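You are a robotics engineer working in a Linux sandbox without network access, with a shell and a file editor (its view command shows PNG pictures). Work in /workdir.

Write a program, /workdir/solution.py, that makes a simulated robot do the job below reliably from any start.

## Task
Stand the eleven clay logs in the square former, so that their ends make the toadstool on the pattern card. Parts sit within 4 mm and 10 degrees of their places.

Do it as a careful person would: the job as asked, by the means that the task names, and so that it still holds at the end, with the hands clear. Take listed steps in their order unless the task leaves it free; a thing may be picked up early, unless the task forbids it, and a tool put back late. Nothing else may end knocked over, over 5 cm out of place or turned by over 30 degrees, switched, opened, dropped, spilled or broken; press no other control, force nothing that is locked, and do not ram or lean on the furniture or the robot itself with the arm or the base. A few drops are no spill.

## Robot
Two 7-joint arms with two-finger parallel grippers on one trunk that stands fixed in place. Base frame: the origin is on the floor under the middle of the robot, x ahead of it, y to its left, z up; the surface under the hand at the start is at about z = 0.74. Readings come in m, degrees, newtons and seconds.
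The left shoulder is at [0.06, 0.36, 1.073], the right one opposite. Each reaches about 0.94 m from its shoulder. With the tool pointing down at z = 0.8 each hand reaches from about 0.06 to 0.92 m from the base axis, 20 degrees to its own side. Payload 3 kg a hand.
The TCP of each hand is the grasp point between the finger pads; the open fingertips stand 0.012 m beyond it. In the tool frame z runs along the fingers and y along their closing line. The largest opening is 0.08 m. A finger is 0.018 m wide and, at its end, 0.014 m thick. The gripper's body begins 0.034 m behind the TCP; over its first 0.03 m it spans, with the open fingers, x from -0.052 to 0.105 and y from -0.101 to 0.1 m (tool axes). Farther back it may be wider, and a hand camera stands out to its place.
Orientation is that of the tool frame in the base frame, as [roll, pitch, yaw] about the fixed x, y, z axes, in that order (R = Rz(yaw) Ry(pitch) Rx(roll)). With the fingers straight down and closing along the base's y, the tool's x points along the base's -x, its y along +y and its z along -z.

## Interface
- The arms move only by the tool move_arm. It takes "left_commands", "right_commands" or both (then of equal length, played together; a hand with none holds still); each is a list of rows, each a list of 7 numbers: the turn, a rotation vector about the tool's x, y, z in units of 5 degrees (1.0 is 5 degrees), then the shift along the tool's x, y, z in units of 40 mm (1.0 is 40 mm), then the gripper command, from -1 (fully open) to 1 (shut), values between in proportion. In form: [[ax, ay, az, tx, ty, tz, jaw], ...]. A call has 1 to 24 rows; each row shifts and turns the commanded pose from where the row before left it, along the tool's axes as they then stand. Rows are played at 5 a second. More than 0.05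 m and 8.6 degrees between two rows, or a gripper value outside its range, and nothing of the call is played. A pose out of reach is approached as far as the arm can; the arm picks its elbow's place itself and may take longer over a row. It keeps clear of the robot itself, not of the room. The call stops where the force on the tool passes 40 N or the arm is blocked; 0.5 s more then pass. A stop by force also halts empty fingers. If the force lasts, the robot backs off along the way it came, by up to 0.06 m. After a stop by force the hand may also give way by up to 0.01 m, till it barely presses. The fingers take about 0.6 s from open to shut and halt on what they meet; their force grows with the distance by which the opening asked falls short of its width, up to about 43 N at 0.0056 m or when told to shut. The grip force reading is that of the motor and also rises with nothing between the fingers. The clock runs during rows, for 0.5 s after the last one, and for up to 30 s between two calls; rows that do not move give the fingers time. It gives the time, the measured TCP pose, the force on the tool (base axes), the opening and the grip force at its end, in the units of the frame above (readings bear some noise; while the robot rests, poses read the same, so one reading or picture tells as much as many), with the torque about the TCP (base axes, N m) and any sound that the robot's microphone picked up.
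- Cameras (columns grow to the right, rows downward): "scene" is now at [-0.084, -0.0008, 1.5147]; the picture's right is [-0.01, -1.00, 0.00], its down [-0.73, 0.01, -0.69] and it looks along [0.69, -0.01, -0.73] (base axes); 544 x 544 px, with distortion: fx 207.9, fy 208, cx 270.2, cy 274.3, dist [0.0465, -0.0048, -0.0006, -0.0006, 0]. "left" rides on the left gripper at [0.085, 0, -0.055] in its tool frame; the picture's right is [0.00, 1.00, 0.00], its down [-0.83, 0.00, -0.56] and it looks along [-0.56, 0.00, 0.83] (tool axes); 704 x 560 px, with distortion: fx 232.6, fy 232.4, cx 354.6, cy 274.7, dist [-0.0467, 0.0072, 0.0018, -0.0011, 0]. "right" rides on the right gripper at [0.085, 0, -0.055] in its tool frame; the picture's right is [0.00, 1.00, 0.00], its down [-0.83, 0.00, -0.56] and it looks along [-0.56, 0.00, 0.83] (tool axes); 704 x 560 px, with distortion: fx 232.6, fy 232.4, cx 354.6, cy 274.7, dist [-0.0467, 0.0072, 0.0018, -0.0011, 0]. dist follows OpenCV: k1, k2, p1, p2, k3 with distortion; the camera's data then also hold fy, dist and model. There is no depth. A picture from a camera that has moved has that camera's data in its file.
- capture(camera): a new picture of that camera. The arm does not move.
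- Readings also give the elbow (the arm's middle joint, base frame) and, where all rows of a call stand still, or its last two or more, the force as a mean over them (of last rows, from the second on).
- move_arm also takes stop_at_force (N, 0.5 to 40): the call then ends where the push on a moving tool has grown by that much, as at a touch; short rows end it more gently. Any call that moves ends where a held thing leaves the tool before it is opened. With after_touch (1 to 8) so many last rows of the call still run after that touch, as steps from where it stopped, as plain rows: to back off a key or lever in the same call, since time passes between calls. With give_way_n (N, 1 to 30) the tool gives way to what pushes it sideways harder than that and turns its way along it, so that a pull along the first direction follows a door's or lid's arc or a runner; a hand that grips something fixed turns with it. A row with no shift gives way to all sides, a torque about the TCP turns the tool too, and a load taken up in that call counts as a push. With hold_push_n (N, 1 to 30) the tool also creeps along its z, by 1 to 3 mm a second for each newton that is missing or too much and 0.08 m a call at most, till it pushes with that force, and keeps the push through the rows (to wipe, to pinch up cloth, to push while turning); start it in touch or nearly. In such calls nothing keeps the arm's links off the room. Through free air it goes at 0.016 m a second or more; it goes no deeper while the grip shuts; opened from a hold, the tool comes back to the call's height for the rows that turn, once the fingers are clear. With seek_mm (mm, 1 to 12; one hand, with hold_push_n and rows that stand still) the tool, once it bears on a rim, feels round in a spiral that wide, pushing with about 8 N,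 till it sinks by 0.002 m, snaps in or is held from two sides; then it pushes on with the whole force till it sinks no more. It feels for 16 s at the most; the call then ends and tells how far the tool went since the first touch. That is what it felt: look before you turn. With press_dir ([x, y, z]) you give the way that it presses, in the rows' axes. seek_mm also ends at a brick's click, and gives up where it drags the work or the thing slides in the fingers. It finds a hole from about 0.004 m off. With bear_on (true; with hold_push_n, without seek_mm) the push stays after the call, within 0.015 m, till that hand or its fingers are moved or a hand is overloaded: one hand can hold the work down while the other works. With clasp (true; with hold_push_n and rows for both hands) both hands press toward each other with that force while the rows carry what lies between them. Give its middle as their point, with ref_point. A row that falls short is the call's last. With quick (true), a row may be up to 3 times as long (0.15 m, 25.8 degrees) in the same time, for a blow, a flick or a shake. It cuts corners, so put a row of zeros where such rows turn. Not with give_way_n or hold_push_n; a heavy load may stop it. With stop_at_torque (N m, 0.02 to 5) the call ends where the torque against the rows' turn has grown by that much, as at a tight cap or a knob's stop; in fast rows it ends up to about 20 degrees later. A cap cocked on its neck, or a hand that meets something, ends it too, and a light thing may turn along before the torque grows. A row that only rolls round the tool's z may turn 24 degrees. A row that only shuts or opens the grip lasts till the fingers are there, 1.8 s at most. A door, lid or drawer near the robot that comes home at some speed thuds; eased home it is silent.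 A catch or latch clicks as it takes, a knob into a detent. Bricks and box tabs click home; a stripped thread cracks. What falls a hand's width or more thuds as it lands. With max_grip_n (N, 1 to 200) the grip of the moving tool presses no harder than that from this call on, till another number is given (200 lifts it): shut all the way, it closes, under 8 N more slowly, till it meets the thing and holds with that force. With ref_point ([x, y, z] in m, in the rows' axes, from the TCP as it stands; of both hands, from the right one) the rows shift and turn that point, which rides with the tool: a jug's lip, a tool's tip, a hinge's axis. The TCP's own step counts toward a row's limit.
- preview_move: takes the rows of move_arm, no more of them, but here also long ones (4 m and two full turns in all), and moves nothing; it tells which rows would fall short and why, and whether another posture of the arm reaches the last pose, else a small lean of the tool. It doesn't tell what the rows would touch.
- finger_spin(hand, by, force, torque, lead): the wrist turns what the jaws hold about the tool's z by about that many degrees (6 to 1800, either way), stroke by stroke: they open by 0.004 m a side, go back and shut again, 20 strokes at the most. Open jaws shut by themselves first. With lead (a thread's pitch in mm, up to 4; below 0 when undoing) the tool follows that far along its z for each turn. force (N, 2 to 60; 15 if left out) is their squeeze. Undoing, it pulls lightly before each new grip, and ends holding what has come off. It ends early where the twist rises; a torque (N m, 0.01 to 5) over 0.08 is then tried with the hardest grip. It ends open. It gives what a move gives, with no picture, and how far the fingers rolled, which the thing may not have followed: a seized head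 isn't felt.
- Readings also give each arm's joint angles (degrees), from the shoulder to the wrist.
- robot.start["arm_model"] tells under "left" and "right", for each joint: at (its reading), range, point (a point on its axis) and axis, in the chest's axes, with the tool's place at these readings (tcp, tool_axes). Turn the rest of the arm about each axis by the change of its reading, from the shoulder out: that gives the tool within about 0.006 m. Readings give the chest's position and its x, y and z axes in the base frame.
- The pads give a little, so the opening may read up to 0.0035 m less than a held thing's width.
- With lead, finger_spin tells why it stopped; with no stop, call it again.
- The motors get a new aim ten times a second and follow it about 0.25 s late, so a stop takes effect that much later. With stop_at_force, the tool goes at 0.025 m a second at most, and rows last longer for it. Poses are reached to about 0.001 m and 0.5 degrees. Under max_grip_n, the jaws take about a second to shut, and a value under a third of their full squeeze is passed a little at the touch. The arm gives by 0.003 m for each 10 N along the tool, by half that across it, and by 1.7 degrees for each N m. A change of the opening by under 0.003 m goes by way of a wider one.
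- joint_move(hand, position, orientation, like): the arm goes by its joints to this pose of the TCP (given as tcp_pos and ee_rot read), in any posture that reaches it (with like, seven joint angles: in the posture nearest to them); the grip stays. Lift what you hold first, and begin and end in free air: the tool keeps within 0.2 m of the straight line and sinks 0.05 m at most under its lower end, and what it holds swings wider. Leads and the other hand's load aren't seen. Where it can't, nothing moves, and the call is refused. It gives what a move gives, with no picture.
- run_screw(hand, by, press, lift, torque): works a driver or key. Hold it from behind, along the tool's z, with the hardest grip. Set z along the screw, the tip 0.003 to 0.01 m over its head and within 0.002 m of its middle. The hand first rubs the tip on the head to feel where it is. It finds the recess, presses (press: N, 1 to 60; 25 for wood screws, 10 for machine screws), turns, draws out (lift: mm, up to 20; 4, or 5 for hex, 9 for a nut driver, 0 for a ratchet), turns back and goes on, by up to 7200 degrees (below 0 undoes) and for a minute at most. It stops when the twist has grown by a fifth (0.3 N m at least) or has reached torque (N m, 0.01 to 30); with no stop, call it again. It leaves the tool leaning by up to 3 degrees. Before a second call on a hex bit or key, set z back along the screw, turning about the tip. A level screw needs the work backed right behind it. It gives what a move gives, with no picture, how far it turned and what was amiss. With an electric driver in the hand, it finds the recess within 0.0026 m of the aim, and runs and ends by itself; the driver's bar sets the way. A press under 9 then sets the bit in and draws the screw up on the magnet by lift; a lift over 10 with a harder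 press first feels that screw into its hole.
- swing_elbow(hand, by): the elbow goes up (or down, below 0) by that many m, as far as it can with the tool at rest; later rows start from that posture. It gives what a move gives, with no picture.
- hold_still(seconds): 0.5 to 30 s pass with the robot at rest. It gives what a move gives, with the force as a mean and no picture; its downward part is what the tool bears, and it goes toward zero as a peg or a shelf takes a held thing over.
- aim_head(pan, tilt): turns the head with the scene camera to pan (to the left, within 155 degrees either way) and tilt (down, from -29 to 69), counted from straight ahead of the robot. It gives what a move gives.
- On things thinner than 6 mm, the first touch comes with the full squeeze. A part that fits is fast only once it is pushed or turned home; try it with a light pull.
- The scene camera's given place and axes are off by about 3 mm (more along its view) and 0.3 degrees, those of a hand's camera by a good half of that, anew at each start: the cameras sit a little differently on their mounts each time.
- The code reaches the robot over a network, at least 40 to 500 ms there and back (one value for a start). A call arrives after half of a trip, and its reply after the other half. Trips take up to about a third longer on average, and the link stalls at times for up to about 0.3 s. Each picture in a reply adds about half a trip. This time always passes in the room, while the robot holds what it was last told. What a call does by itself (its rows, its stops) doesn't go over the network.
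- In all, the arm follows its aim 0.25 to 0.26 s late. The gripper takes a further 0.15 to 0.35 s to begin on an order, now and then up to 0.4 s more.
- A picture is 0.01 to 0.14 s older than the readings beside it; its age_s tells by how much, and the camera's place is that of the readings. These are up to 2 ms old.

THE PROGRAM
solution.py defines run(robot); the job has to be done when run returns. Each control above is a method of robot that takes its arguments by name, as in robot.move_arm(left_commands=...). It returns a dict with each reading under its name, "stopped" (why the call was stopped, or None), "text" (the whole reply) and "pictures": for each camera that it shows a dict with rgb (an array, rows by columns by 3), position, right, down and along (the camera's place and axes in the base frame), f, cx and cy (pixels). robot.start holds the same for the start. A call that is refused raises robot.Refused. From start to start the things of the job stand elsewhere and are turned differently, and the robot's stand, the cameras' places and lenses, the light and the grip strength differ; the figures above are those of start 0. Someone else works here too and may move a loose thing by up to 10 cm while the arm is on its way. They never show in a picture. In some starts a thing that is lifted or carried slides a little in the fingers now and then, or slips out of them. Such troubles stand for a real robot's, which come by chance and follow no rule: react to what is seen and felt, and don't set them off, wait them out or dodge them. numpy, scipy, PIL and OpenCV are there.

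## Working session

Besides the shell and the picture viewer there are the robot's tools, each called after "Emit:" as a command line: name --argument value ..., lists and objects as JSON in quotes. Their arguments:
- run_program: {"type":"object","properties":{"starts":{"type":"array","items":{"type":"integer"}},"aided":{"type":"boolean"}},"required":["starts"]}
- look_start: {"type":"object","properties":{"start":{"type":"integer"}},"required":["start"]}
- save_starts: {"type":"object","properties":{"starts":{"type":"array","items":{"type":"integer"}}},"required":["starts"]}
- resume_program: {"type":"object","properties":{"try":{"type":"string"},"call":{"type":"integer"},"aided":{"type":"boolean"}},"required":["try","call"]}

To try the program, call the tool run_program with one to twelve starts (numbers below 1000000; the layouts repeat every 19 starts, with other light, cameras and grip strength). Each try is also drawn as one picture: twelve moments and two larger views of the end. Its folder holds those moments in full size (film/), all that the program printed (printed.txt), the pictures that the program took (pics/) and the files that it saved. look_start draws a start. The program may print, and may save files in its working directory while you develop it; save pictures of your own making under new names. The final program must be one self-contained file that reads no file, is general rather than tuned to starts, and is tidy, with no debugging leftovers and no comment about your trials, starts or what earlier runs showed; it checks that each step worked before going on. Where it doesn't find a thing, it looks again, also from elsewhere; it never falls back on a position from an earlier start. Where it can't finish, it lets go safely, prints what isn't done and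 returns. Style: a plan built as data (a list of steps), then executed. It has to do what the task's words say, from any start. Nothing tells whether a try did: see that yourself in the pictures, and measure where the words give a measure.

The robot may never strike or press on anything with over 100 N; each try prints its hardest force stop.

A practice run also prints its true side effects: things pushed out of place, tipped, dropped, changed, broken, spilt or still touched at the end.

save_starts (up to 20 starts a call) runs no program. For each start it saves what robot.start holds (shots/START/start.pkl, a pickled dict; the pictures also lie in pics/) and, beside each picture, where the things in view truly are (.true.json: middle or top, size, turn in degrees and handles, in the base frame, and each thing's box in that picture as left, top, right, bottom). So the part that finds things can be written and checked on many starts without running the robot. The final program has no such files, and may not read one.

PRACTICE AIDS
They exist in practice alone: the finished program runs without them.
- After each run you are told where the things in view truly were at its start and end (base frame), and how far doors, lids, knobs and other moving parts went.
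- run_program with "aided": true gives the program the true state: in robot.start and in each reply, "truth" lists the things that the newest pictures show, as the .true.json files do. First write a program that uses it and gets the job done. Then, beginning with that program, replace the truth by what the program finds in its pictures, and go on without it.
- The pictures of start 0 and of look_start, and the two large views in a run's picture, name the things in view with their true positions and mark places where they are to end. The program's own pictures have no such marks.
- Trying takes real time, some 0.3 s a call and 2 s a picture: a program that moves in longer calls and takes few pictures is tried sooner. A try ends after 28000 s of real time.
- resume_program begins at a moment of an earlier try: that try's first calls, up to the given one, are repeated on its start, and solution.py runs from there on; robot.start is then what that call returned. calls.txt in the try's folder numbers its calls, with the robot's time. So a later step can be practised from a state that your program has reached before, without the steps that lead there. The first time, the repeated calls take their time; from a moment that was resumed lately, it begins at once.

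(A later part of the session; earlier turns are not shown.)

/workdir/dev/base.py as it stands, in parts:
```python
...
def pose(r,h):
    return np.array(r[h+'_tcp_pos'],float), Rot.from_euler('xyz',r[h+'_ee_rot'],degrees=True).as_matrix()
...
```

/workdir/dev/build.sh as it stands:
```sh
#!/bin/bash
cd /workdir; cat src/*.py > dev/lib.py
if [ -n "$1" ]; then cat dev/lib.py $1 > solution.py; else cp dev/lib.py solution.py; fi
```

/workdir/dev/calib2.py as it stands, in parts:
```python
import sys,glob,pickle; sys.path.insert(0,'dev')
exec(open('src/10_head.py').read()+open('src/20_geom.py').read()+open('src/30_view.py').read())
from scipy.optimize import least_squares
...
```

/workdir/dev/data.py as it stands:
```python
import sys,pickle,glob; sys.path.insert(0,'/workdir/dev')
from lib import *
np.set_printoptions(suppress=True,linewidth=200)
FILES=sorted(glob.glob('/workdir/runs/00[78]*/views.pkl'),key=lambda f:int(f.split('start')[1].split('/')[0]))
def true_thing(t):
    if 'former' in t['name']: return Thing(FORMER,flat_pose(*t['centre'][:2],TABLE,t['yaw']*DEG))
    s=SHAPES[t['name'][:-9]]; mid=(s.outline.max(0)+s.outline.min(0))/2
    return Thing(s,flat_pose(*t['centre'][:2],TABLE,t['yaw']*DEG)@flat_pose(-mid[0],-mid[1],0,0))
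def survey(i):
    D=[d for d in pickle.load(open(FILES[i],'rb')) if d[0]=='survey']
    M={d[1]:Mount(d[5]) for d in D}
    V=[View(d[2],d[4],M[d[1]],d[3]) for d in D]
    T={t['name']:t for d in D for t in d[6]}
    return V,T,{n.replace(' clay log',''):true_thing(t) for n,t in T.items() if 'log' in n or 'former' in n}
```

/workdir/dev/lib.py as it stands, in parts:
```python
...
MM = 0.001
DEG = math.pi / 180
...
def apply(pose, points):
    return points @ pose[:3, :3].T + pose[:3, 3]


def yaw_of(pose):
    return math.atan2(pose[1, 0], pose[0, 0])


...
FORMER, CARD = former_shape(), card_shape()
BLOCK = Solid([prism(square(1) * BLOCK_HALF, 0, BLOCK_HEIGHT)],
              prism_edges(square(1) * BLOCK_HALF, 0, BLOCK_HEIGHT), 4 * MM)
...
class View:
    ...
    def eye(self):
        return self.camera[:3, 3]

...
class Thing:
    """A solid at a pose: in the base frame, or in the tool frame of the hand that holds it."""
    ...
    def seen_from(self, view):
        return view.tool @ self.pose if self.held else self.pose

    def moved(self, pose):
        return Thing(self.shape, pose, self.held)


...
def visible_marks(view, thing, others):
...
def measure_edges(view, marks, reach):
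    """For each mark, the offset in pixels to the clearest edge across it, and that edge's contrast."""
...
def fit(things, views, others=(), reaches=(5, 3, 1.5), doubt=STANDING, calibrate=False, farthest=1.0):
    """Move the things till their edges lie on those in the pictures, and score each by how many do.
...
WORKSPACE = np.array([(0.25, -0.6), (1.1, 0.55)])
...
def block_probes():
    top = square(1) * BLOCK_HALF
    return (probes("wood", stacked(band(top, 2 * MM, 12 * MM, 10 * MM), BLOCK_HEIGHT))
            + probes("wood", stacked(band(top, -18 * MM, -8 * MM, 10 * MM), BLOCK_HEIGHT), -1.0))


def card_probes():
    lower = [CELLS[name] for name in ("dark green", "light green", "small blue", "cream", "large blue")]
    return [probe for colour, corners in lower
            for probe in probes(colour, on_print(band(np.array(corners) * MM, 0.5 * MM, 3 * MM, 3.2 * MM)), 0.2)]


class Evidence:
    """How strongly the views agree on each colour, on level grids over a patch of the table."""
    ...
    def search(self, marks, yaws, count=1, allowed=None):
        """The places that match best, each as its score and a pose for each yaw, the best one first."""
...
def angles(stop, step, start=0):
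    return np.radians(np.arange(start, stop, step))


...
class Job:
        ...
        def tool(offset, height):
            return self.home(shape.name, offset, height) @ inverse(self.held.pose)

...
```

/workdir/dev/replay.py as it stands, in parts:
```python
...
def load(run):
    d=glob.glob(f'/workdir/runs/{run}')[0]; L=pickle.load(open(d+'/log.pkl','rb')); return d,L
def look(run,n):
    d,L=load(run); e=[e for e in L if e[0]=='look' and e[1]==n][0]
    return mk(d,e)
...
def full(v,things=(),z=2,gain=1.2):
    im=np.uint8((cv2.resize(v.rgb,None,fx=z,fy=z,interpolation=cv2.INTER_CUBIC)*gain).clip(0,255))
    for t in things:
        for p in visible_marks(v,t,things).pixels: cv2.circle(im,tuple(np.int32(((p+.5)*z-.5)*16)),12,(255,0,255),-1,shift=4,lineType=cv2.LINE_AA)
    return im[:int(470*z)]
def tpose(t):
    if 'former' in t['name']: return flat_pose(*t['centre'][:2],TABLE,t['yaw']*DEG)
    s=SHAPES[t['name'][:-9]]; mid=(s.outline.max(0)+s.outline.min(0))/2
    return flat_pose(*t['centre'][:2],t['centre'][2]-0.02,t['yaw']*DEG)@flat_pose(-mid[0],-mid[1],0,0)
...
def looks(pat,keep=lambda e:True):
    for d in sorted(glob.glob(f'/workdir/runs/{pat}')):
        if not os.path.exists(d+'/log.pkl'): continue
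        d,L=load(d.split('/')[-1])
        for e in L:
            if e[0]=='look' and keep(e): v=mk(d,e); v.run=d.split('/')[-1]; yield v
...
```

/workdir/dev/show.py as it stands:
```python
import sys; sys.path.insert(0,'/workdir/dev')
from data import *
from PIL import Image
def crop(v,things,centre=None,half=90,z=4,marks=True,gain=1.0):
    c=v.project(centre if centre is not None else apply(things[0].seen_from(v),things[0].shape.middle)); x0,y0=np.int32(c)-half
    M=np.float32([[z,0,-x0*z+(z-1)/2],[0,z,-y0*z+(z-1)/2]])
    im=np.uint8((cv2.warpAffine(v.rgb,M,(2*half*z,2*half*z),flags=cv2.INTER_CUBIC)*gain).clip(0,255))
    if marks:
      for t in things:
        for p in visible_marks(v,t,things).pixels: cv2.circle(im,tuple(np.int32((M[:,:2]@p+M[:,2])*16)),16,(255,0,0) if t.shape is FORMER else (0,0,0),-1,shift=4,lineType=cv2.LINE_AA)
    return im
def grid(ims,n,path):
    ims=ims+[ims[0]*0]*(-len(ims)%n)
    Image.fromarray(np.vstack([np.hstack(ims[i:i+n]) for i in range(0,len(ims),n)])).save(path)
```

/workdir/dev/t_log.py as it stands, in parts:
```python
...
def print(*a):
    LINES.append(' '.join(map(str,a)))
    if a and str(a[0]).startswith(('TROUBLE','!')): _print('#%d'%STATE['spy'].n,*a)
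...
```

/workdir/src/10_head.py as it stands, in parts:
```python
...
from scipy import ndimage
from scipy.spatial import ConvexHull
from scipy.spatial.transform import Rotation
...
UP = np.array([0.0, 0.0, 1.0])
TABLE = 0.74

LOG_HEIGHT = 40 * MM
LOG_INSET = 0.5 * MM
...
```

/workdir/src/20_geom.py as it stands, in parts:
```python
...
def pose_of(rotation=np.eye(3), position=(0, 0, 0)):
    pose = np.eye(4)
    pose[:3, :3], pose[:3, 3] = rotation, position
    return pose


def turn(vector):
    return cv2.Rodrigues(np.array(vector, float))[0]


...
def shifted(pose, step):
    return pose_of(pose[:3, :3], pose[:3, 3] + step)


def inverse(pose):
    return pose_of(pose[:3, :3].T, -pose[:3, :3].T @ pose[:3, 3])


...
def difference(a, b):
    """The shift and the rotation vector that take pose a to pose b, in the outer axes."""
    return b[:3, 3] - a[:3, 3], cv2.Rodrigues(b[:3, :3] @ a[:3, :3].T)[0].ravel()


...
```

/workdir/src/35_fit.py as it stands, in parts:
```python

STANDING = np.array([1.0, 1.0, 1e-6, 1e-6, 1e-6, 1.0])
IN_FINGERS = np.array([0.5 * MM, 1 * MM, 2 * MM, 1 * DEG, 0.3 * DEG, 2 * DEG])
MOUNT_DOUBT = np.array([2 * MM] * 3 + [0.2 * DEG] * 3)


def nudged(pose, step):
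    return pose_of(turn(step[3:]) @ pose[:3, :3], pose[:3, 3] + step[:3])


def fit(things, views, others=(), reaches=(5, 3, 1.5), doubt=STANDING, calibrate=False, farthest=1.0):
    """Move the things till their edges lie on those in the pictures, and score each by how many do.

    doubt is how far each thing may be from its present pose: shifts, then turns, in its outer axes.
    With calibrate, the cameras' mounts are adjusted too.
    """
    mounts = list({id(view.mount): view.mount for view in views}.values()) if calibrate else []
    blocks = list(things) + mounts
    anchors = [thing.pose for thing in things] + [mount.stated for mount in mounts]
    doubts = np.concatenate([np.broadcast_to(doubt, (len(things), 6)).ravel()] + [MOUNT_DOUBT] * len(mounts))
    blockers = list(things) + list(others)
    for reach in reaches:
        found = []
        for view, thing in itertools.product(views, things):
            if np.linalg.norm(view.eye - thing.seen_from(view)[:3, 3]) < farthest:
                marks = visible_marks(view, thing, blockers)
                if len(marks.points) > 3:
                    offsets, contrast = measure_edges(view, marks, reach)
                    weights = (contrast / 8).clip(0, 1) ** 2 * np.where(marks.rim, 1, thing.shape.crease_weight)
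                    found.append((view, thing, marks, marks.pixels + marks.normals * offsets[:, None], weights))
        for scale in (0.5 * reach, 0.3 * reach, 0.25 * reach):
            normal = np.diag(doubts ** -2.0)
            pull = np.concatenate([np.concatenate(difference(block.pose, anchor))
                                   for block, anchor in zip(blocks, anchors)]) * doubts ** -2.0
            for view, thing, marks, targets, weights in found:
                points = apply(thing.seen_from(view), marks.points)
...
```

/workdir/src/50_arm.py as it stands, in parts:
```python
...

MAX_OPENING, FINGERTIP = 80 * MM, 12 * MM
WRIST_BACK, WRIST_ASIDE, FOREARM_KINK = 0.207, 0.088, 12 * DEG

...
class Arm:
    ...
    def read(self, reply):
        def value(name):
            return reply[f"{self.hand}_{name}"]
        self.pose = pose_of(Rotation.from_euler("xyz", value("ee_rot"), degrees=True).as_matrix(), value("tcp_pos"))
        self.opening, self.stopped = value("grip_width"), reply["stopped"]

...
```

View /workdir/v/room.png

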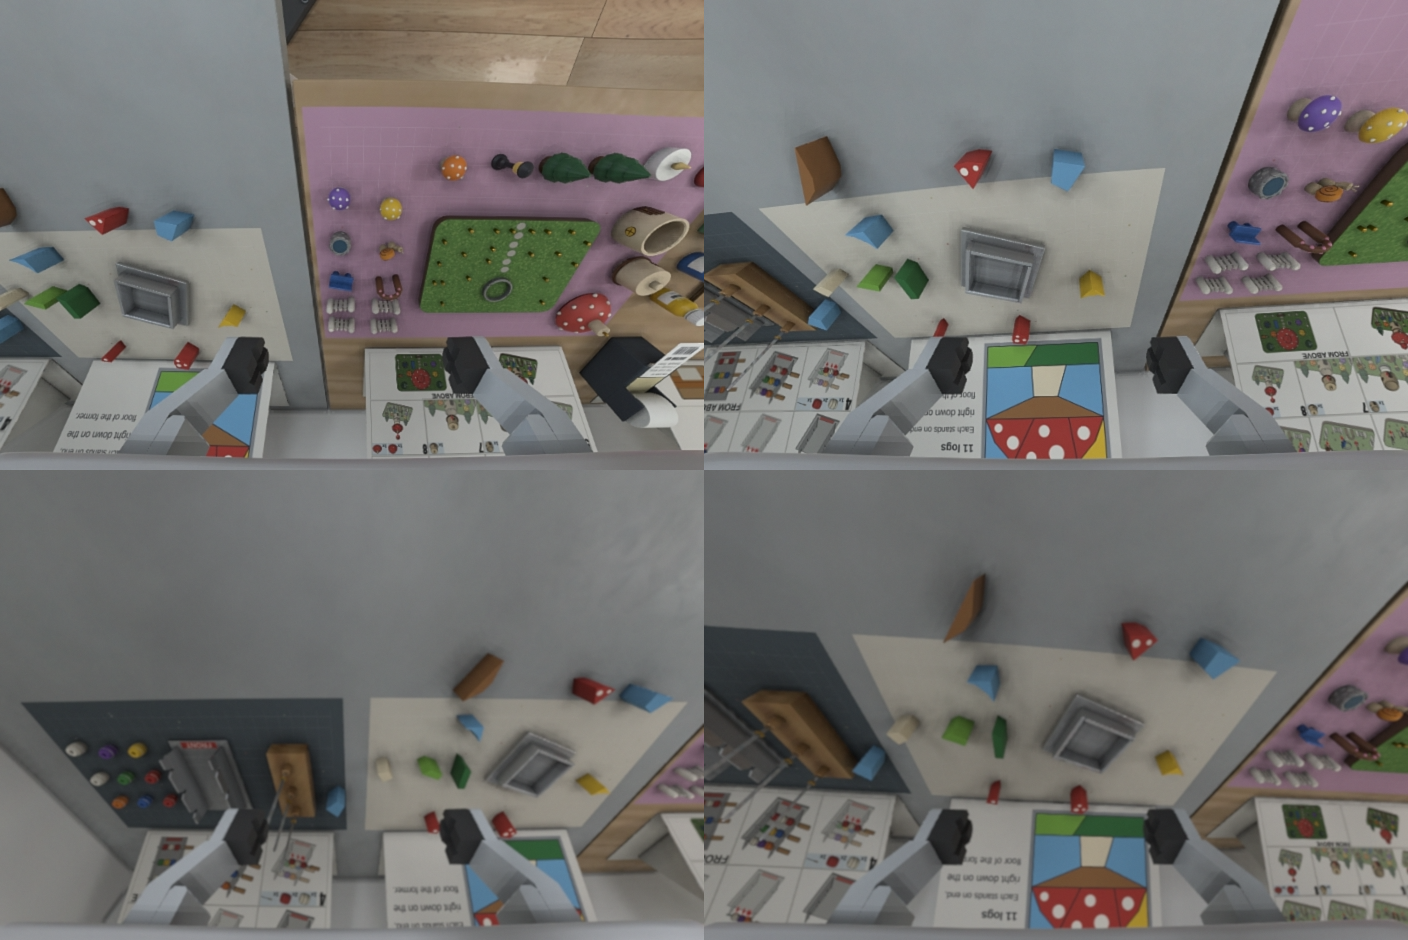

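```bash
cd /workdir && sed -n 1,45p runs/014_start48/log.txt | cut -c1-220; python3 - <<'E'
import pickle,numpy as np
np.set_printoptions(precision=4,suppress=True,linewidth=200)
L=pickle.load(open('/workdir/runs/014_start48/log.pkl','rb'))
for e in L:
    if e[0]=='move' and 38<e[1]<56: print(e[1],e[3],e[4],e[5],e[6],str(e[8])[:30])
E
```

```text
#18 survey [[83.1, 1.4, -54.3], [86.9, 1.3, -58.2]] 0.65 {'cream': np.float64(0.66)} 11
#18 pick brown right firm pitch 0 w 11.0
   #20 log 0.87 (0.5 -0.1 -0.0|-0.0 0.0 0.0)
   width 10.8 (-0.1 0.0 0.5|0.0 0.0 0.0)
   #24 held 0.86 change (-0.4 0.3 -0.3|1.0 -0.0 0.1) err (0.3 -0.1 -0.2|1.1 0.3 -0.2) tilt1 at (-0.5 1.6 47.8|1.1 0.3 0.2)
      former 0.75 moved 0.2 (0.4 0.4 -0.0|-0.0 -0.0 0.6)
   #26 held 0.85 change (-0.2 -0.0 -0.1|0.0 -0.0 0.1) err (0.4 -0.3 -0.3|0.1 -0.4 0.4) tilt1 at (-0.1 -1.7 25.7|0.1 -0.4 -0.2)
      former 0.70 moved 0.1 (0.3 0.5 -0.0|-0.0 -0.0 0.5)
   #31 STOP stopped in row 11 (right hand): touch [0.6432, -0.012, 0.7947] [0.6, -1.0, -0.3] []
      former 0.72 moved 0.4 (0.6 0.3 -0.0|-0.0 -0.0 0.5)
   #35 in: brown 0.87(1.1 -0.5 0.0|-0.0 -0.0 -0.1)
      true: brown (0.8 -0.7 0|-0 0 -0.5)
#35 pick large red left firm pitch 0 w 28.0
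   #38 log 0.91 (0.1 -0.1 -0.0|0.0 0.0 -0.2)
   width 27.7 (-0.0 0.0 -0.6|0.0 0.0 0.0)
   #43 held 0.86 change (-0.1 0.2 -0.2|0.2 -0.0 0.2) err (0.6 -0.5 -0.0|0.2 -0.3 0.7) at (-0.4 5.2 49.0|0.2 -0.3 0.2)
      former 0.62 moved 0.1 (0.6 0.4 -0.0|-0.0 -0.0 0.9)
   #45 held 0.86 change (0.1 0.1 -0.1|0.3 -0.0 0.2) err (0.3 0.0 -0.1|0.3 0.1 0.2) at (0.4 0.4 25.9|0.3 0.1 0.3)
      former 0.61 moved 0.4 (0.5 -0.0 -0.0|-0.0 -0.0 0.8)
      former 0.68 moved 0.3 (0.8 0.1 -0.0|-0.0 -0.0 0.8)
   #54 in: large r 0.41(-1.0 0.5 0.0|-0.0 -0.0 -1.5)
      true: brown (1 -0.9 0|-0 0 -0.8) large r (4.4 0.4 0|-0 0 -1.8)
#54 pick cream right firm pitch 0 w 17.0
   #57 log 0.79 (0.5 -0.0 -0.0|0.0 -0.0 0.1)
   width 16.3 (0.5 -0.0 -0.2|0.0 0.0 0.0)
   #62 held 0.75 change (0.1 -0.1 -0.4|0.3 0.0 -0.3) err (-0.3 -0.3 -0.3|0.4 0.0 -0.9) at (-1.5 -4.4 47.7|0.4 0.0 -0.7)
      former 0.69 moved 0.3 (0.6 0.4 -0.0|-0.0 -0.0 0.5)
   #64 held 0.73 change (-0.1 -0.4 0.0|-0.2 0.0 0.1) err (-0.1 -0.6 -0.0|-0.4 0.1 -0.3) at (-0.5 -0.5 25.0|-0.4 0.1 0.1)
      former 0.64 moved 0.4 (0.3 0.7 -0.0|-0.0 -0.0 0.5)
      former 0.71 moved 0.2 (0.4 0.4 -0.0|-0.0 -0.0 0.5)
   #73 in: cream 0.70(-0.1 -0.0 0.0|0.0 0.0 0.6)
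      true: brown (0.6 -0.6 0|-0 0 -0.5) large r (3.9 0.7 0|-0 0 -1.5) cream (0.3 -0.1 0|-0 0 -0.5)
#73 pick small red left firm pitch -7 w 17.8
   #76 log 0.90 (0.3 -0.1 0.0|-0.0 0.0 0.4)
   width 16.9 (0.2 0.5 -0.1|0.0 0.0 0.0)
   #82 held 0.90 change (0.4 0.1 0.2|-0.0 -0.1 -0.2) err (0.0 -0.2 0.6|0.0 0.1 0.1) at (-3.8 1.8 47.6|0.0 0.1 -0.4)
      former 0.71 moved 0.3 (0.2 0.3 -0.0|-0.0 -0.0 0.6)
   #84 held 0.84 change (-0.0 -0.0 0.0|0.0 0.1 -0.2) err (-0.0 0.4 -0.4|-0.0 0.2 0.4) at (-0.3 0.5 26.6|-0.0 0.2 -0.3)
      former 0.72 moved 0.3 (0.4 0.2 -0.0|-0.0 -0.0 0.6)
      former 0.76 moved 0.4 (0.3 -0.2 -0.0|-0.0 -0.0 0.7)
   #93 in: small r 0.83(0.0 0.5 0.0|0.0 0.0 -0.1)
      true: brown (0.6 -1.2 0|-0 0 -0.7) large r (3.9 0.1 0|-0 0 -1.7) cream (0.2 -0.7 0|-0 0 -0.7) small r (0 -0.3 0|-0.3)
#93 pick medium red left firm pitch 0 w 22.7
   #95 log 0.91 (0.8 0.5 0.0|0.0 -0.0 -0.3)
   width 22.1 (0.5 0.0 0.1|0.0 0.0 0.0)
39 [0.5273, 0.2198, 0.7858] [180.0, 0.0, 50.8] 0.0421 [0.9, -0.2, 0.3] None
40 [0.5283, 0.2198, 0.7856] [180.0, 0.0, 50.8] 0.0421 [0.9, -0.3, -0.1] None
41 [0.5283, 0.2197, 0.7857] [180.0, 0.0, 50.8] 0.0277 [0.0, -0.6, 0.2] None
42 [0.6681, -0.005, 0.8448] [180.0, 0.3, 101.5] 0.0277 [-1.5, -0.4, -0.3] None
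44 [0.6636, -0.0068, 0.8218] [-179.8, -0.1, 101.8] 0.0277 [-0.4, -0.1, -0.6] None
46 [0.6631, -0.0064, 0.8203] [-179.7, -0.1, 101.3] 0.0277 [0.0, 0.5, -1.7] None
47 [0.6623, -0.0066, 0.8213] [-179.3, -0.3, 101.3] 0.0277 [0.8, 0.0, -1.5] None
48 [0.6625, -0.0067, 0.8216] [-179.6, 0.4, 101.8] 0.0277 [0.1, 0.5, 0.5] None
49 [0.6634, -0.0064, 0.8146] [-179.6, 0.3, 101.8] 0.0277 [0.0, -0.1, -0.3] None
50 [0.6628, -0.006, 0.8032] [-179.6, 0.3, 101.8] 0.0277 [-0.5, 0.3, -0.5] None
51 [0.6628, -0.006, 0.8033] [-179.6, 0.3, 101.8] 0.0362 [0.4, -0.9, -0.4] None
52 [0.6628, -0.007, 0.8223] [-179.6, 0.3, 101.8] 0.0342 [-0.7, -0.3, 0.7] None
53 [0.664, -0.0061, 0.8375] [-179.6, 0.3, 101.8] 0.0799 [0.2, -0.3, -0.3] None
55 [0.417, 0.479, 1.0174] [-179.7, -0.1, -179.8] 0.0799 [0.3, 1.0, 0.1] None
```

```bash
cd /workdir && grep -h -i -m3 "preview" runs/*/calls.txt | head -5 | cut -c1-300; grep -rh "fall short" runs/*/printed.txt | head -5 | cut -c1-500; cat dev/e6.py dev/e9.py
```

```text
14 31.5 s preview_move
15 31.6 s preview_move
{'stopped': None, 'text': 'right hand would fall short: row 2 (row 2: the arm is stretched; short by 0.138 m and 7.0 degrees; no clear posture reaches the last pose from here)', 'right hand would fall short': 'row 2 (row 2: the arm is stretched; short by 0.138 m and 7.0 degrees; no clear posture reaches the last pose from here)', 'pictures': {}}
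import sys,time,types; sys.path.insert(0,'dev')
from data import *
def mkjob(i):
    V,T,G=survey(i)
    job=Job(types.SimpleNamespace(start=pickle.load(open(f'/workdir/shots/{i}/start.pkl','rb'))))
    E=Evidence(V,WORKSPACE,4*MM)
    job.card=Thing(CARD,E.search(card_probes(),angles(13,2,-12))[0][1][0]); fit([job.card],V,(),(12,8,5,3))
    dx=round((job.card.pose[0,3]-0.825)/0.05)*0.05
    job.block=Thing(BLOCK,E.search(block_probes(),angles(180,10))[0][1][0]); fit([job.block],V,(),(12,8,5,3))
    if job.block.score<0.25: job.block.pose=flat_pose(0.672,-0.485,TABLE,0)
    job.furniture=furniture(job.card,job.block)
    job.former=G.pop('square cane former'); job.logs=G
    return job
def desc(h): return 'None' if h is None else f"{h.arm.hand[0]}{'' if h.firm else '~'}{round(math.degrees(math.asin(h.tool[2,0])))*1 or ''}"
if __name__=='__main__':
  for i in range(int(sys.argv[1]),19,2):
    job=mkjob(i); t0=time.time(); job.choose_turn(); out=[]
    for n in ORDER:
        c,h,t=job.route(job.picks(n),job.placings(n)); s=f"{c:.0f}:{desc(h)}"
        if t:
            try: s+='>'+desc(t)+str(np.round(job.relay_spot(n,h,t)[:2,3],2))
            except Trouble: s+='NOSPOT'
        out.append(s); job.logs[n]=Thing(SHAPES[n],job.home(n))
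    print(i,round(yaw_of(job.former.pose)/DEG)+90,*out,round(time.time()-t0),flush=True)
import sys; sys.path.insert(0,'dev')
from replay import *
R=[]; seen=set()
for v in looks('012*',lambda e:e[9]):
    n=v.held.shape.name
    if (v.run,n) in seen: continue
    seen.add((v.run,n))
    T=tpose(v.truth[n]); row=[]
    a=v.held.moved(v.held.pose); fit([a],[v],v.things,(5,3,1.5),np.array([1*MM,1*MM,.01*MM,1*DEG,.01*DEG,2*DEG]))
    down=-v.tool[2,:3]; B=[]
    for s in (0,2,4,6):
        b=v.held.moved(shifted(v.held.pose,down*s*MM)); fit([b],[v],v.things,(4,2.5,1.5),np.array([.5*MM,1*MM,2*MM,1*DEG,.3*DEG,2*DEG])); B.append(b)
    b=max(B,key=lambda t:t.score); sl=(b.pose[:3,3]-v.held.pose[:3,3])@down*1e3
    ea,eb=dd(T,v.tool@a.pose),dd(T,v.tool@b.pose)
    R.append([a.score,b.score,sl,*ea,*eb])
    if abs(sl)>1 or b.score>a.score+0.05: print(v.run,v.n,n,np.array([a.score,b.score,sl]),ea,eb)
R=np.array(R); k=np.abs(R[:,5])<2; print(R[k].mean(0)); print(R[k].std(0))
```

```bash
cd /workdir && export OMP_NUM_THREADS=1 && cat > dev/e11.py <<'E'
import sys,time,types; sys.path.insert(0,'dev')
from replay import *
for d in sorted(glob.glob('runs/01[1-4]*')):
    if not os.path.exists(d+'/log.pkl'): continue
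    run=d.split('/')[-1]
    V=[v for v in looks(run,lambda e:e[1]<20 and e[-1]=='look_around')]
    E=Evidence(V,WORKSPACE,4*MM)
    sc,pc=E.search(card_probes(),angles(13,2,-12))[0]; sb,pb=E.search(block_probes(),angles(180,10))[0]
    card,block=Thing(CARD,pc[0]),Thing(BLOCK,pb[0]); fit([card,block],V,(),(12,8,5,3))
    T={}
    for v in V: T.update(v.truth)
    G=[t for n,t in T.items() if 'log' not in t['name'] and 'former' not in n and t['centre'][1]>0]
    near=min(G,key=lambda t:t['centre'][1]); tall=min((t for t in G if t['foot_top_z'][1]>0.8),key=lambda t:t['centre'][1])
    print(run[4:],'card %.2f %.2f'%(sc,card.score),card.pose[:2,3].round(3).tolist(),'%.0f'%(yaw_of(card.pose)/DEG),'block %.2f %.2f'%(sb,block.score),block.pose[:2,3].round(3).tolist(),'garden',near['centre'][1],tall['name'],tall['centre'][:2],tall['foot_top_z'][1],flush=True)
E
python3 dev/e11.py; python3 - <<'E'
import sys; sys.path.insert(0,'/workdir/dev')
from replay import *
v=look('014_start44',135); w=[x for x in looks('014_start44',lambda e:e[1]>135 and e[1]<140)][0]
Image.fromarray(np.hstack([full(v,z=1),full(w,z=1)])).save('/workdir/v/a.png'); print(v.tool[:3,3])
E
```

```text
[ 0.76 -0.36  0.81]Traceback (most recent call last):
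  File "/workdir/dev/e11.py", line 13, in <module>
    near=min(G,key=lambda t:t['centre'][1]); tall=min((t for t in G if t['foot_top_z'][1]>0.8),key=lambda t:t['centre'][1])
                                                  ~~~^^^^^^^^^^^^^^^^^^^^^^^^^^^^^^^^^^^^^^^^^^^^^^^^^^^^^^^^^^^^^^^^^^^^^^
ValueError: min() iterable argument is empty
```

View /workdir/v/a.png

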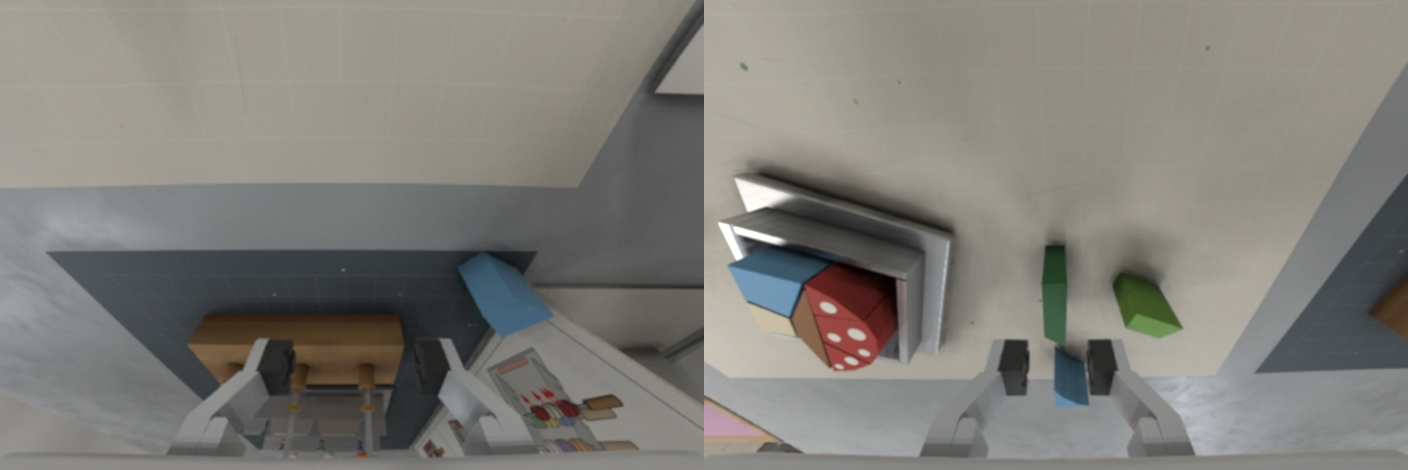

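```bash
cd /workdir && export OMP_NUM_THREADS=1 && sed -i "s/tall=min((t for t in G if t\['foot_top_z'\]\[1\]>0.8),key=lambda t:t\['centre'\]\[1\])/tall=max(G,key=lambda t:t['foot_top_z'][1]-0.3*t['centre'][1])/" dev/e11.py && python3 dev/e11.py
```

```text
start12 card 0.93 0.49 [0.823, -0.155] -3 block 0.78 0.58 [0.671, -0.485] garden 0.257 tiny purple toadstool [0.469, 0.262] 0.776
start38 card 0.93 0.44 [0.806, -0.056] -2 block 0.85 0.53 [0.67, -0.385] garden 0.357 tiny purple toadstool [0.469, 0.362] 0.776
start39 card 0.95 0.48 [0.834, -0.006] 0 block 0.81 0.47 [0.672, -0.388] garden 0.357 tiny purple toadstool [0.469, 0.362] 0.776
start40 card 0.92 0.47 [0.835, -0.078] 1 block 0.78 0.67 [0.671, -0.436] garden 0.307 tiny purple toadstool [0.469, 0.312] 0.776
start41 card 0.92 0.44 [0.834, 0.008] 1 block 0.88 0.52 [0.669, -0.336] garden 0.012 pattern card [0.926, 0.012] 1.005
start42 card 0.94 0.43 [0.813, -0.111] -4 block 0.75 0.63 [0.672, -0.485] garden 0.257 tiny purple toadstool [0.469, 0.262] 0.776
start43 card 0.93 0.37 [0.884, 0.046] -0 block 0.85 0.76 [0.722, -0.334] garden 0.045 pattern card [0.976, 0.045] 1.005
start47 card 0.90 0.39 [0.829, -0.007] 1 block 0.83 0.48 [0.671, -0.385] garden 0.357 tiny purple toadstool [0.469, 0.362] 0.776
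start52 card 0.91 0.39 [0.882, -0.056] 1 block 0.80 0.67 [0.722, -0.434] garden 0.307 tiny purple toadstool [0.519, 0.312] 0.776
start55 card 0.94 0.58 [0.871, -0.064] -2 block 0.77 0.42 [0.72, -0.433] garden 0.307 tiny purple toadstool [0.519, 0.312] 0.776
start44 card 0.92 0.57 [0.882, -0.056] 0 block 0.80 0.52 [0.721, -0.434] garden 0.307 tiny purple toadstool [0.519, 0.312] 0.776
start45 card 0.90 0.40 [0.885, 0.121] -1 block 0.80 0.39 [0.719, -0.282] garden 0.118 pattern card [0.975, 0.118] 1.005
start46 card 0.94 0.50 [0.835, 0.046] 0 block 0.87 0.44 [0.673, -0.338] garden 0.045 pattern card [0.926, 0.045] 1.005
start48 card 0.92 0.48 [0.808, 0.062] -3 block 0.81 0.42 [0.672, -0.383] garden 0.056 pattern card [0.902, 0.056] 1.005
start49 card 0.91 0.38 [0.88, 0.03] -0 block 0.80 0.63 [0.722, -0.338] garden 0.029 pattern card [0.971, 0.029] 1.005
start50 card 0.93 0.51 [0.825, -0.155] -3 block 0.76 0.71 [0.67, -0.486] garden 0.257 tiny purple toadstool [0.469, 0.262] 0.776
```

```bash
cd /workdir && mkdir -p dev/old && cp -r src dev/old/src1 && python3 - <<'E'
import re
p='src/35_fit.py'; s=open(p).read()
s=s.replace('''STANDING = np.array([1.0, 1.0, 1e-6, 1e-6, 1e-6, 1.0])
IN_FINGERS = np.array([0.5 * MM, 1 * MM, 2 * MM, 1 * DEG, 0.3 * DEG, 2 * DEG])
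MOUNT_DOUBT = np.array([2 * MM] * 3 + [0.2 * DEG] * 3)


def nudged(pose, step):
    return pose_of(turn(step[3:]) @ pose[:3, :3], pose[:3, 3] + step[:3])


def fit(things, views, others=(), reaches=(5, 3, 1.5), doubt=STANDING, calibrate=False, farthest=1.0):
    """Move the things till their edges lie on those in the pictures, and score each by how many do.

    doubt is how far each thing may be from its present pose: shifts, then turns, in its outer axes.
    With calibrate, the cameras' mounts are adjusted too.
    """
    mounts = list({id(view.mount): view.mount for view in views}.values()) if calibrate else []
    blocks = list(things) + mounts
    anchors = [thing.pose for thing in things] + [mount.stated for mount in mounts]
    doubts = np.concatenate([np.broadcast_to(doubt, (len(things), 6)).ravel()] + [MOUNT_DOUBT] * len(mounts))
    blockers = list(things) + list(others)
    for reach in reaches:
        found = []
        for view, thing in itertools.product(views, things):
            if np.linalg.norm(view.eye - thing.seen_from(view)[:3, 3]) < farthest:
                marks = visible_marks(view, thing, blockers)
                if len(marks.points) > 3:
                    offsets, contrast = measure_edges(view, marks, reach)
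                    weights = (contrast / 8).clip(0, 1) ** 2 * np.where(marks.rim, 1, thing.shape.crease_weight)
                    found.append((view, thing, marks, marks.pixels + marks.normals * offsets[:, None], weights))
        for scale in (0.5 * reach, 0.3 * reach, 0.25 * reach):
            normal = np.diag(doubts ** -2.0)
            pull = np.concatenate([np.concatenate(difference(block.pose, anchor))
                                   for block, anchor in zip(blocks, anchors)]) * doubts ** -2.0
''','''# How far a thing may be from where it is thought to be: shifts, then turns, in its outer axes.
RESTING = np.array([1.0, 1.0, 1e-6, 1e-6, 1e-6, 1.0])
LOOSE = np.array([10 * MM] * 3 + [20 * DEG] * 3)
IN_FINGERS = np.array([0.5 * MM, 1 * MM, 2 * MM, 1 * DEG, 0.3 * DEG, 2 * DEG])
SWUNG = np.array([0.5 * MM, 1 * MM, 2 * MM, 1 * DEG, 6 * DEG, 2 * DEG])
MOUNT_DOUBT = np.array([2 * MM] * 3 + [0.2 * DEG] * 3)


def stiffness(doubt, lever):
    """What holds a pose where it is, when the doubt is about a point at this lever from its origin."""
    at_point = np.eye(6)
    at_point[:3, 3:] = np.cross(np.eye(3), lever).T
    return at_point.T * doubt ** -2.0 @ at_point


def fit(things, views, others=(), reaches=(5, 3, 1.5), doubt=RESTING, calibrate=False):
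    """Move the things till their edges lie on those in the pictures, and score each by how many do.

    A held thing turns about the pads. With calibrate, the cameras' mounts are adjusted too.
    """
    mounts = list({id(view.mount): view.mount for view in views}.values()) if calibrate else []
    blocks = list(things) + mounts
    anchors = [thing.pose for thing in things] + [mount.stated for mount in mounts]
    springs = block_diag(*(stiffness(doubt, thing.held * (UP * PAD_END - thing.pose[:3, 3])) for thing in things),
                         *[np.diag(MOUNT_DOUBT ** -2.0)] * len(mounts))
    blockers = list(things) + list(others)
    for reach in reaches:
        found = []
        for view, thing in itertools.product(views, things):
            marks = visible_marks(view, thing, blockers)
            if len(marks.points) > 3:
                offsets, contrast = measure_edges(view, marks, reach)
                weights = (contrast / 8).clip(0, 1) ** 2 * np.where(marks.rim, 1, thing.shape.crease_weight)
                found.append((view, thing, marks, marks.pixels + marks.normals * offsets[:, None], weights))
        for scale in (0.5 * reach, 0.3 * reach, 0.25 * reach):
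            normal = springs.copy()
            pull = springs @ np.concatenate([np.concatenate(difference(block.pose, anchor))
                                             for block, anchor in zip(blocks, anchors)])
''')
open(p,'w').write(s)
p='src/20_geom.py'; s=open(p).read()
s=s.replace('''def inverse(pose):''','''def nudged(pose, step):
    """The pose after a shift and a turn about its own origin, both in the outer axes."""
    return pose_of(turn(step[3:]) @ pose[:3, :3], pose[:3, 3] + step[:3])


def inverse(pose):''')
open(p,'w').write(s)
p='src/10_head.py'; s=open(p).read()
s=s.replace('from scipy.spatial import ConvexHull','from scipy.linalg import block_diag\nfrom scipy.spatial import ConvexHull')
s=s.replace('TABLE = 0.74\n','TABLE = 0.74\nMAX_OPENING, FINGERTIP, PAD_END, PAD_HALF = 80 * MM, 12 * MM, 9 * MM, 8.7 * MM\n')
open(p,'w').write(s)
p='src/50_arm.py'; s=open(p).read()
s=s.replace('MAX_OPENING, FINGERTIP = 80 * MM, 12 * MM\n','')
open(p,'w').write(s)
E
dev/build.sh; cat > dev/e9.py <<'E'
import sys; sys.path.insert(0,'dev')
from replay import *
R=[]
for pat in sys.argv[1:]:
 seen=set()
 for v in looks(pat,lambda e:e[9]):
    n=v.held.shape.name
    if (v.run,n) in seen or n not in v.truth: continue
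    seen.add((v.run,n))
    T=tpose(v.truth[n]); down=-v.tool[2,:3]; out=[]
    for doubt in (IN_FINGERS,SWUNG):
        B=[]
        for s in (0,2,4,6):
            b=v.held.moved(shifted(v.held.pose,down*s*MM)); fit([b],[v],v.things,(4,2.5,1.5),doubt); B.append(b)
        b=max(B,key=lambda t:t.score); sh,ro=difference(v.held.pose,b.pose)
        out+=[b.score,sh@down*1e3,ro[1]/DEG]
    true_slide=((v.tool@v.held.pose)[2,3]-T[2,3])*1e3
    R.append(out+[true_slide,v.truth[n]['tilt']])
    if abs(out[5])>1.2 or true_slide>1.6 or v.truth[n]['tilt']>1 or out[3]-out[0]>0.05: print(v.run,v.n,'%12s'%n,np.array(R[-1]),flush=True)
R=np.array(R); k=R[:,6]<1.6; print(k.sum(),R[k].mean(0),R[k].std(0))
E
export OMP_NUM_THREADS=1; python3 dev/e9.py '012*' '011*' > /tmp/a.txt & python3 dev/e9.py '013*' '014*'; wait; cat /tmp/a.txt
```

```text
013_start47 205       yellow [0.84 3.26 0.04 0.84 3.46 0.27 2.99 0.  ]
013_start55 119   small blue [ 0.77  2.33 -0.1   0.89  2.31 -2.05  1.78  3.  ]
013_start55 181  light green [ 0.85 -0.04 -0.04  0.87  0.19 -1.47  0.4   0.  ]
014_start44 143   dark green [ 0.93  4.15 -0.03  0.93  4.15 -0.33  4.2   0.  ]
014_start46 44    large red [ 0.76  0.18 -0.06  0.82  0.45 -2.18  0.1   0.  ]
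014_start46 61        cream [ 0.74  1.87  0.01  0.73  2.11 -0.7   1.6   3.  ]
014_start46 99   medium red [ 0.69  2.01 -0.    0.71  1.89  0.5   2.9   3.  ]
014_start46 141   large blue [ 0.7  -0.91 -0.19  0.7  -1.06 -1.56  1.69  3.  ]
014_start49 149   dark green [ 0.77 -0.52  0.06  0.79 -1.13  1.98  0.1   1.  ]
014_start50 78    small red [ 0.62  0.72 -0.01  0.75  2.29 -1.8   1.58  3.  ]
014_start50 149   dark green [0.88 2.99 0.   0.88 2.96 0.09 3.2  0.  ]
014_start50 166  light green [0.76 4.69 0.05 0.76 4.92 0.49 5.5  0.  ]
81 [ 0.84 -0.02 -0.01  0.84 -0.01 -0.13  0.06  0.38] [0.06 0.4  0.05 0.05 0.5  0.57 0.47 0.62]
012_start38 42    large red [ 0.72  4.67 -0.13  0.85  4.99 -2.81  5.4   2.  ]
012_start38 116   small blue [0.82 1.06 0.11 0.89 1.   1.73 1.77 3.  ]
012_start38 171  light green [ 0.89  3.7  -0.07  0.91  3.82 -0.88  3.3   1.  ]
012_start41 163   dark green [ 0.78 -0.26  0.03  0.79 -0.76  1.54  0.2   1.  ]
012_start41 180  light green [ 0.84 -0.38 -0.08  0.85 -0.24 -1.64 -0.7   1.  ]
011_start12 24        brown [ 0.87  0.   -0.03  0.87  0.03 -0.44  0.    2.  ]
011_start12 41    large red [ 0.85  0.44 -0.1   0.83  0.42 -1.23  0.3   0.  ]
72 [ 0.84  0.09 -0.01  0.85  0.07 -0.06  0.03  0.51] [0.05 0.33 0.04 0.05 0.34 0.49 0.43 0.53]
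```

```bash
cd /workdir && export OMP_NUM_THREADS=1 && cat > dev/e12.py <<'E'
import sys; sys.path.insert(0,'dev')
from replay import *
ims=[]
for run,n in [('013_start55',119),('014_start46',61),('014_start46',99),('014_start46',141),('014_start50',78),('012_start38',116),('012_start38',42),('014_start46',44)]:
    v=look(run,n); name=v.held.shape.name; t=v.truth[name]; down=-v.tool[2,:3]; B=[]
    P=pose_of(position=UP*PAD_END)
    for s in (0,2,4):
      for a in (-3,0,3):
        b=v.held.moved(shifted(P@pose_of(turn((0,a*DEG,0)))@inverse(P)@v.held.pose,down*s*MM)); fit([b],[v],v.things,(4,2.5,1.5),np.array([1*MM,1*MM,2*MM,3*DEG,6*DEG,2*DEG])); B.append(b)
    B.sort(key=lambda t:-t.score)
    mid=v.held.shape.middle; c0=apply(v.tool@v.held.pose,mid)
    print(run,n,name,'true centre shift (tool)',(np.array(t['centre'])-c0)@v.tool[:3,:3]*1e3,'tilt',t['tilt'],t['foot_top_z'])
    for b in B[:1]+B[3:4]:
        D=inverse(P)@b.pose@inverse(v.held.pose)@P
        print('    %.2f'%b.score,'at pads',D[:3,3]*1e3,'rot',difference(np.eye(4),D)[1]/DEG,'centre',(apply(b.pose,mid)-apply(v.held.pose,mid))*1e3)
    ims.append(crop(v,[B[0]],half=55,z=3,gain=1.3))
grid(ims,4,'v/a.png')
E
python3 dev/e12.py
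```

```text
013_start55 119 small blue true centre shift (tool) [-0.21 -0.33  1.8 ] tilt 3 [0.797, 0.839]
    0.89 at pads [0.27 0.17 2.05] rot [ 0.34 -2.27  0.43] centre [-0.36  0.09  2.14]
    0.89 at pads [0.03 0.16 2.22] rot [ 0.33 -1.97  0.58] centre [-0.51  0.09  2.29]
014_start46 61 cream true centre shift (tool) [ 0.77 -0.19  1.59] tilt 3 [0.797, 0.838]
    0.81 at pads [1.14 0.33 1.59] rot [ 0.05 -2.03 -1.2 ] centre [0.57 0.28 1.64]
    0.78 at pads [0.79 0.32 1.88] rot [-0.1 -2.  -1.3] centre [0.22 0.32 1.93]
014_start46 99 medium red true centre shift (tool) [-0.18 -0.21  3.03] tilt 3 [0.796, 0.837]
    0.80 at pads [-0.77 -0.13  2.4 ] rot [-1.19  2.56 -0.74] centre [-0.07  0.13  2.17]
    0.67 at pads [-0.42 -0.07  1.05] rot [-1.34  3.89 -1.49] centre [0.63 0.16 0.69]
014_start46 141 large blue true centre shift (tool) [-3.37 -0.34  1.31] tilt 3 [0.798, 0.839]
    0.84 at pads [-1.86  0.09 -0.32] rot [0.12 0.2  0.83] centre [-1.8   0.01 -0.31]
    0.81 at pads [-1.8   0.2  -0.16] rot [ 0.19 -0.19  0.3 ] centre [-1.86  0.13 -0.17]
014_start50 78 small red true centre shift (tool) [-0.52 -0.13  1.61] tilt 3 [0.797, 0.838]
    0.75 at pads [0.2  0.35 2.04] rot [-1.03 -2.09 -0.38] centre [-0.4   0.62  2.18]
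    0.75 at pads [0.06 0.34 2.13] rot [-1.   -1.93 -0.37] centre [-0.49  0.6   2.26]
012_start38 116 small blue true centre shift (tool) [ 0.95 -0.12  1.79] tilt 3 [0.795, 0.836]
    0.89 at pads [-0.17 -0.09  0.91] rot [ 0.57  1.91 -0.21] centre [ 0.34 -0.23  0.97]
    0.89 at pads [-0.16 -0.09  0.9 ] rot [ 0.57  1.87 -0.21] centre [ 0.35 -0.23  0.96]
012_start38 42 large red true centre shift (tool) [-0.64 -0.45  5.4 ] tilt 2 [0.792, 0.833]
    0.85 at pads [-0.05 -0.23  4.99] rot [ 0.08 -2.95  0.41] centre [-0.88 -0.27  4.9 ]
    0.85 at pads [-0.13 -0.24  5.  ] rot [ 0.05 -2.82  0.32] centre [-0.91 -0.27  4.91]
014_start46 44 large red true centre shift (tool) [-1.3   0.07  0.09] tilt 0 [0.797, 0.837]
    0.85 at pads [-0.97  0.05  0.64] rot [ 0.18 -0.89 -0.26] centre [-1.21  0.01  0.6 ]
    0.85 at pads [-0.92  0.05  0.64] rot [ 0.17 -1.02 -0.26] centre [-1.2   0.01  0.6 ]
```

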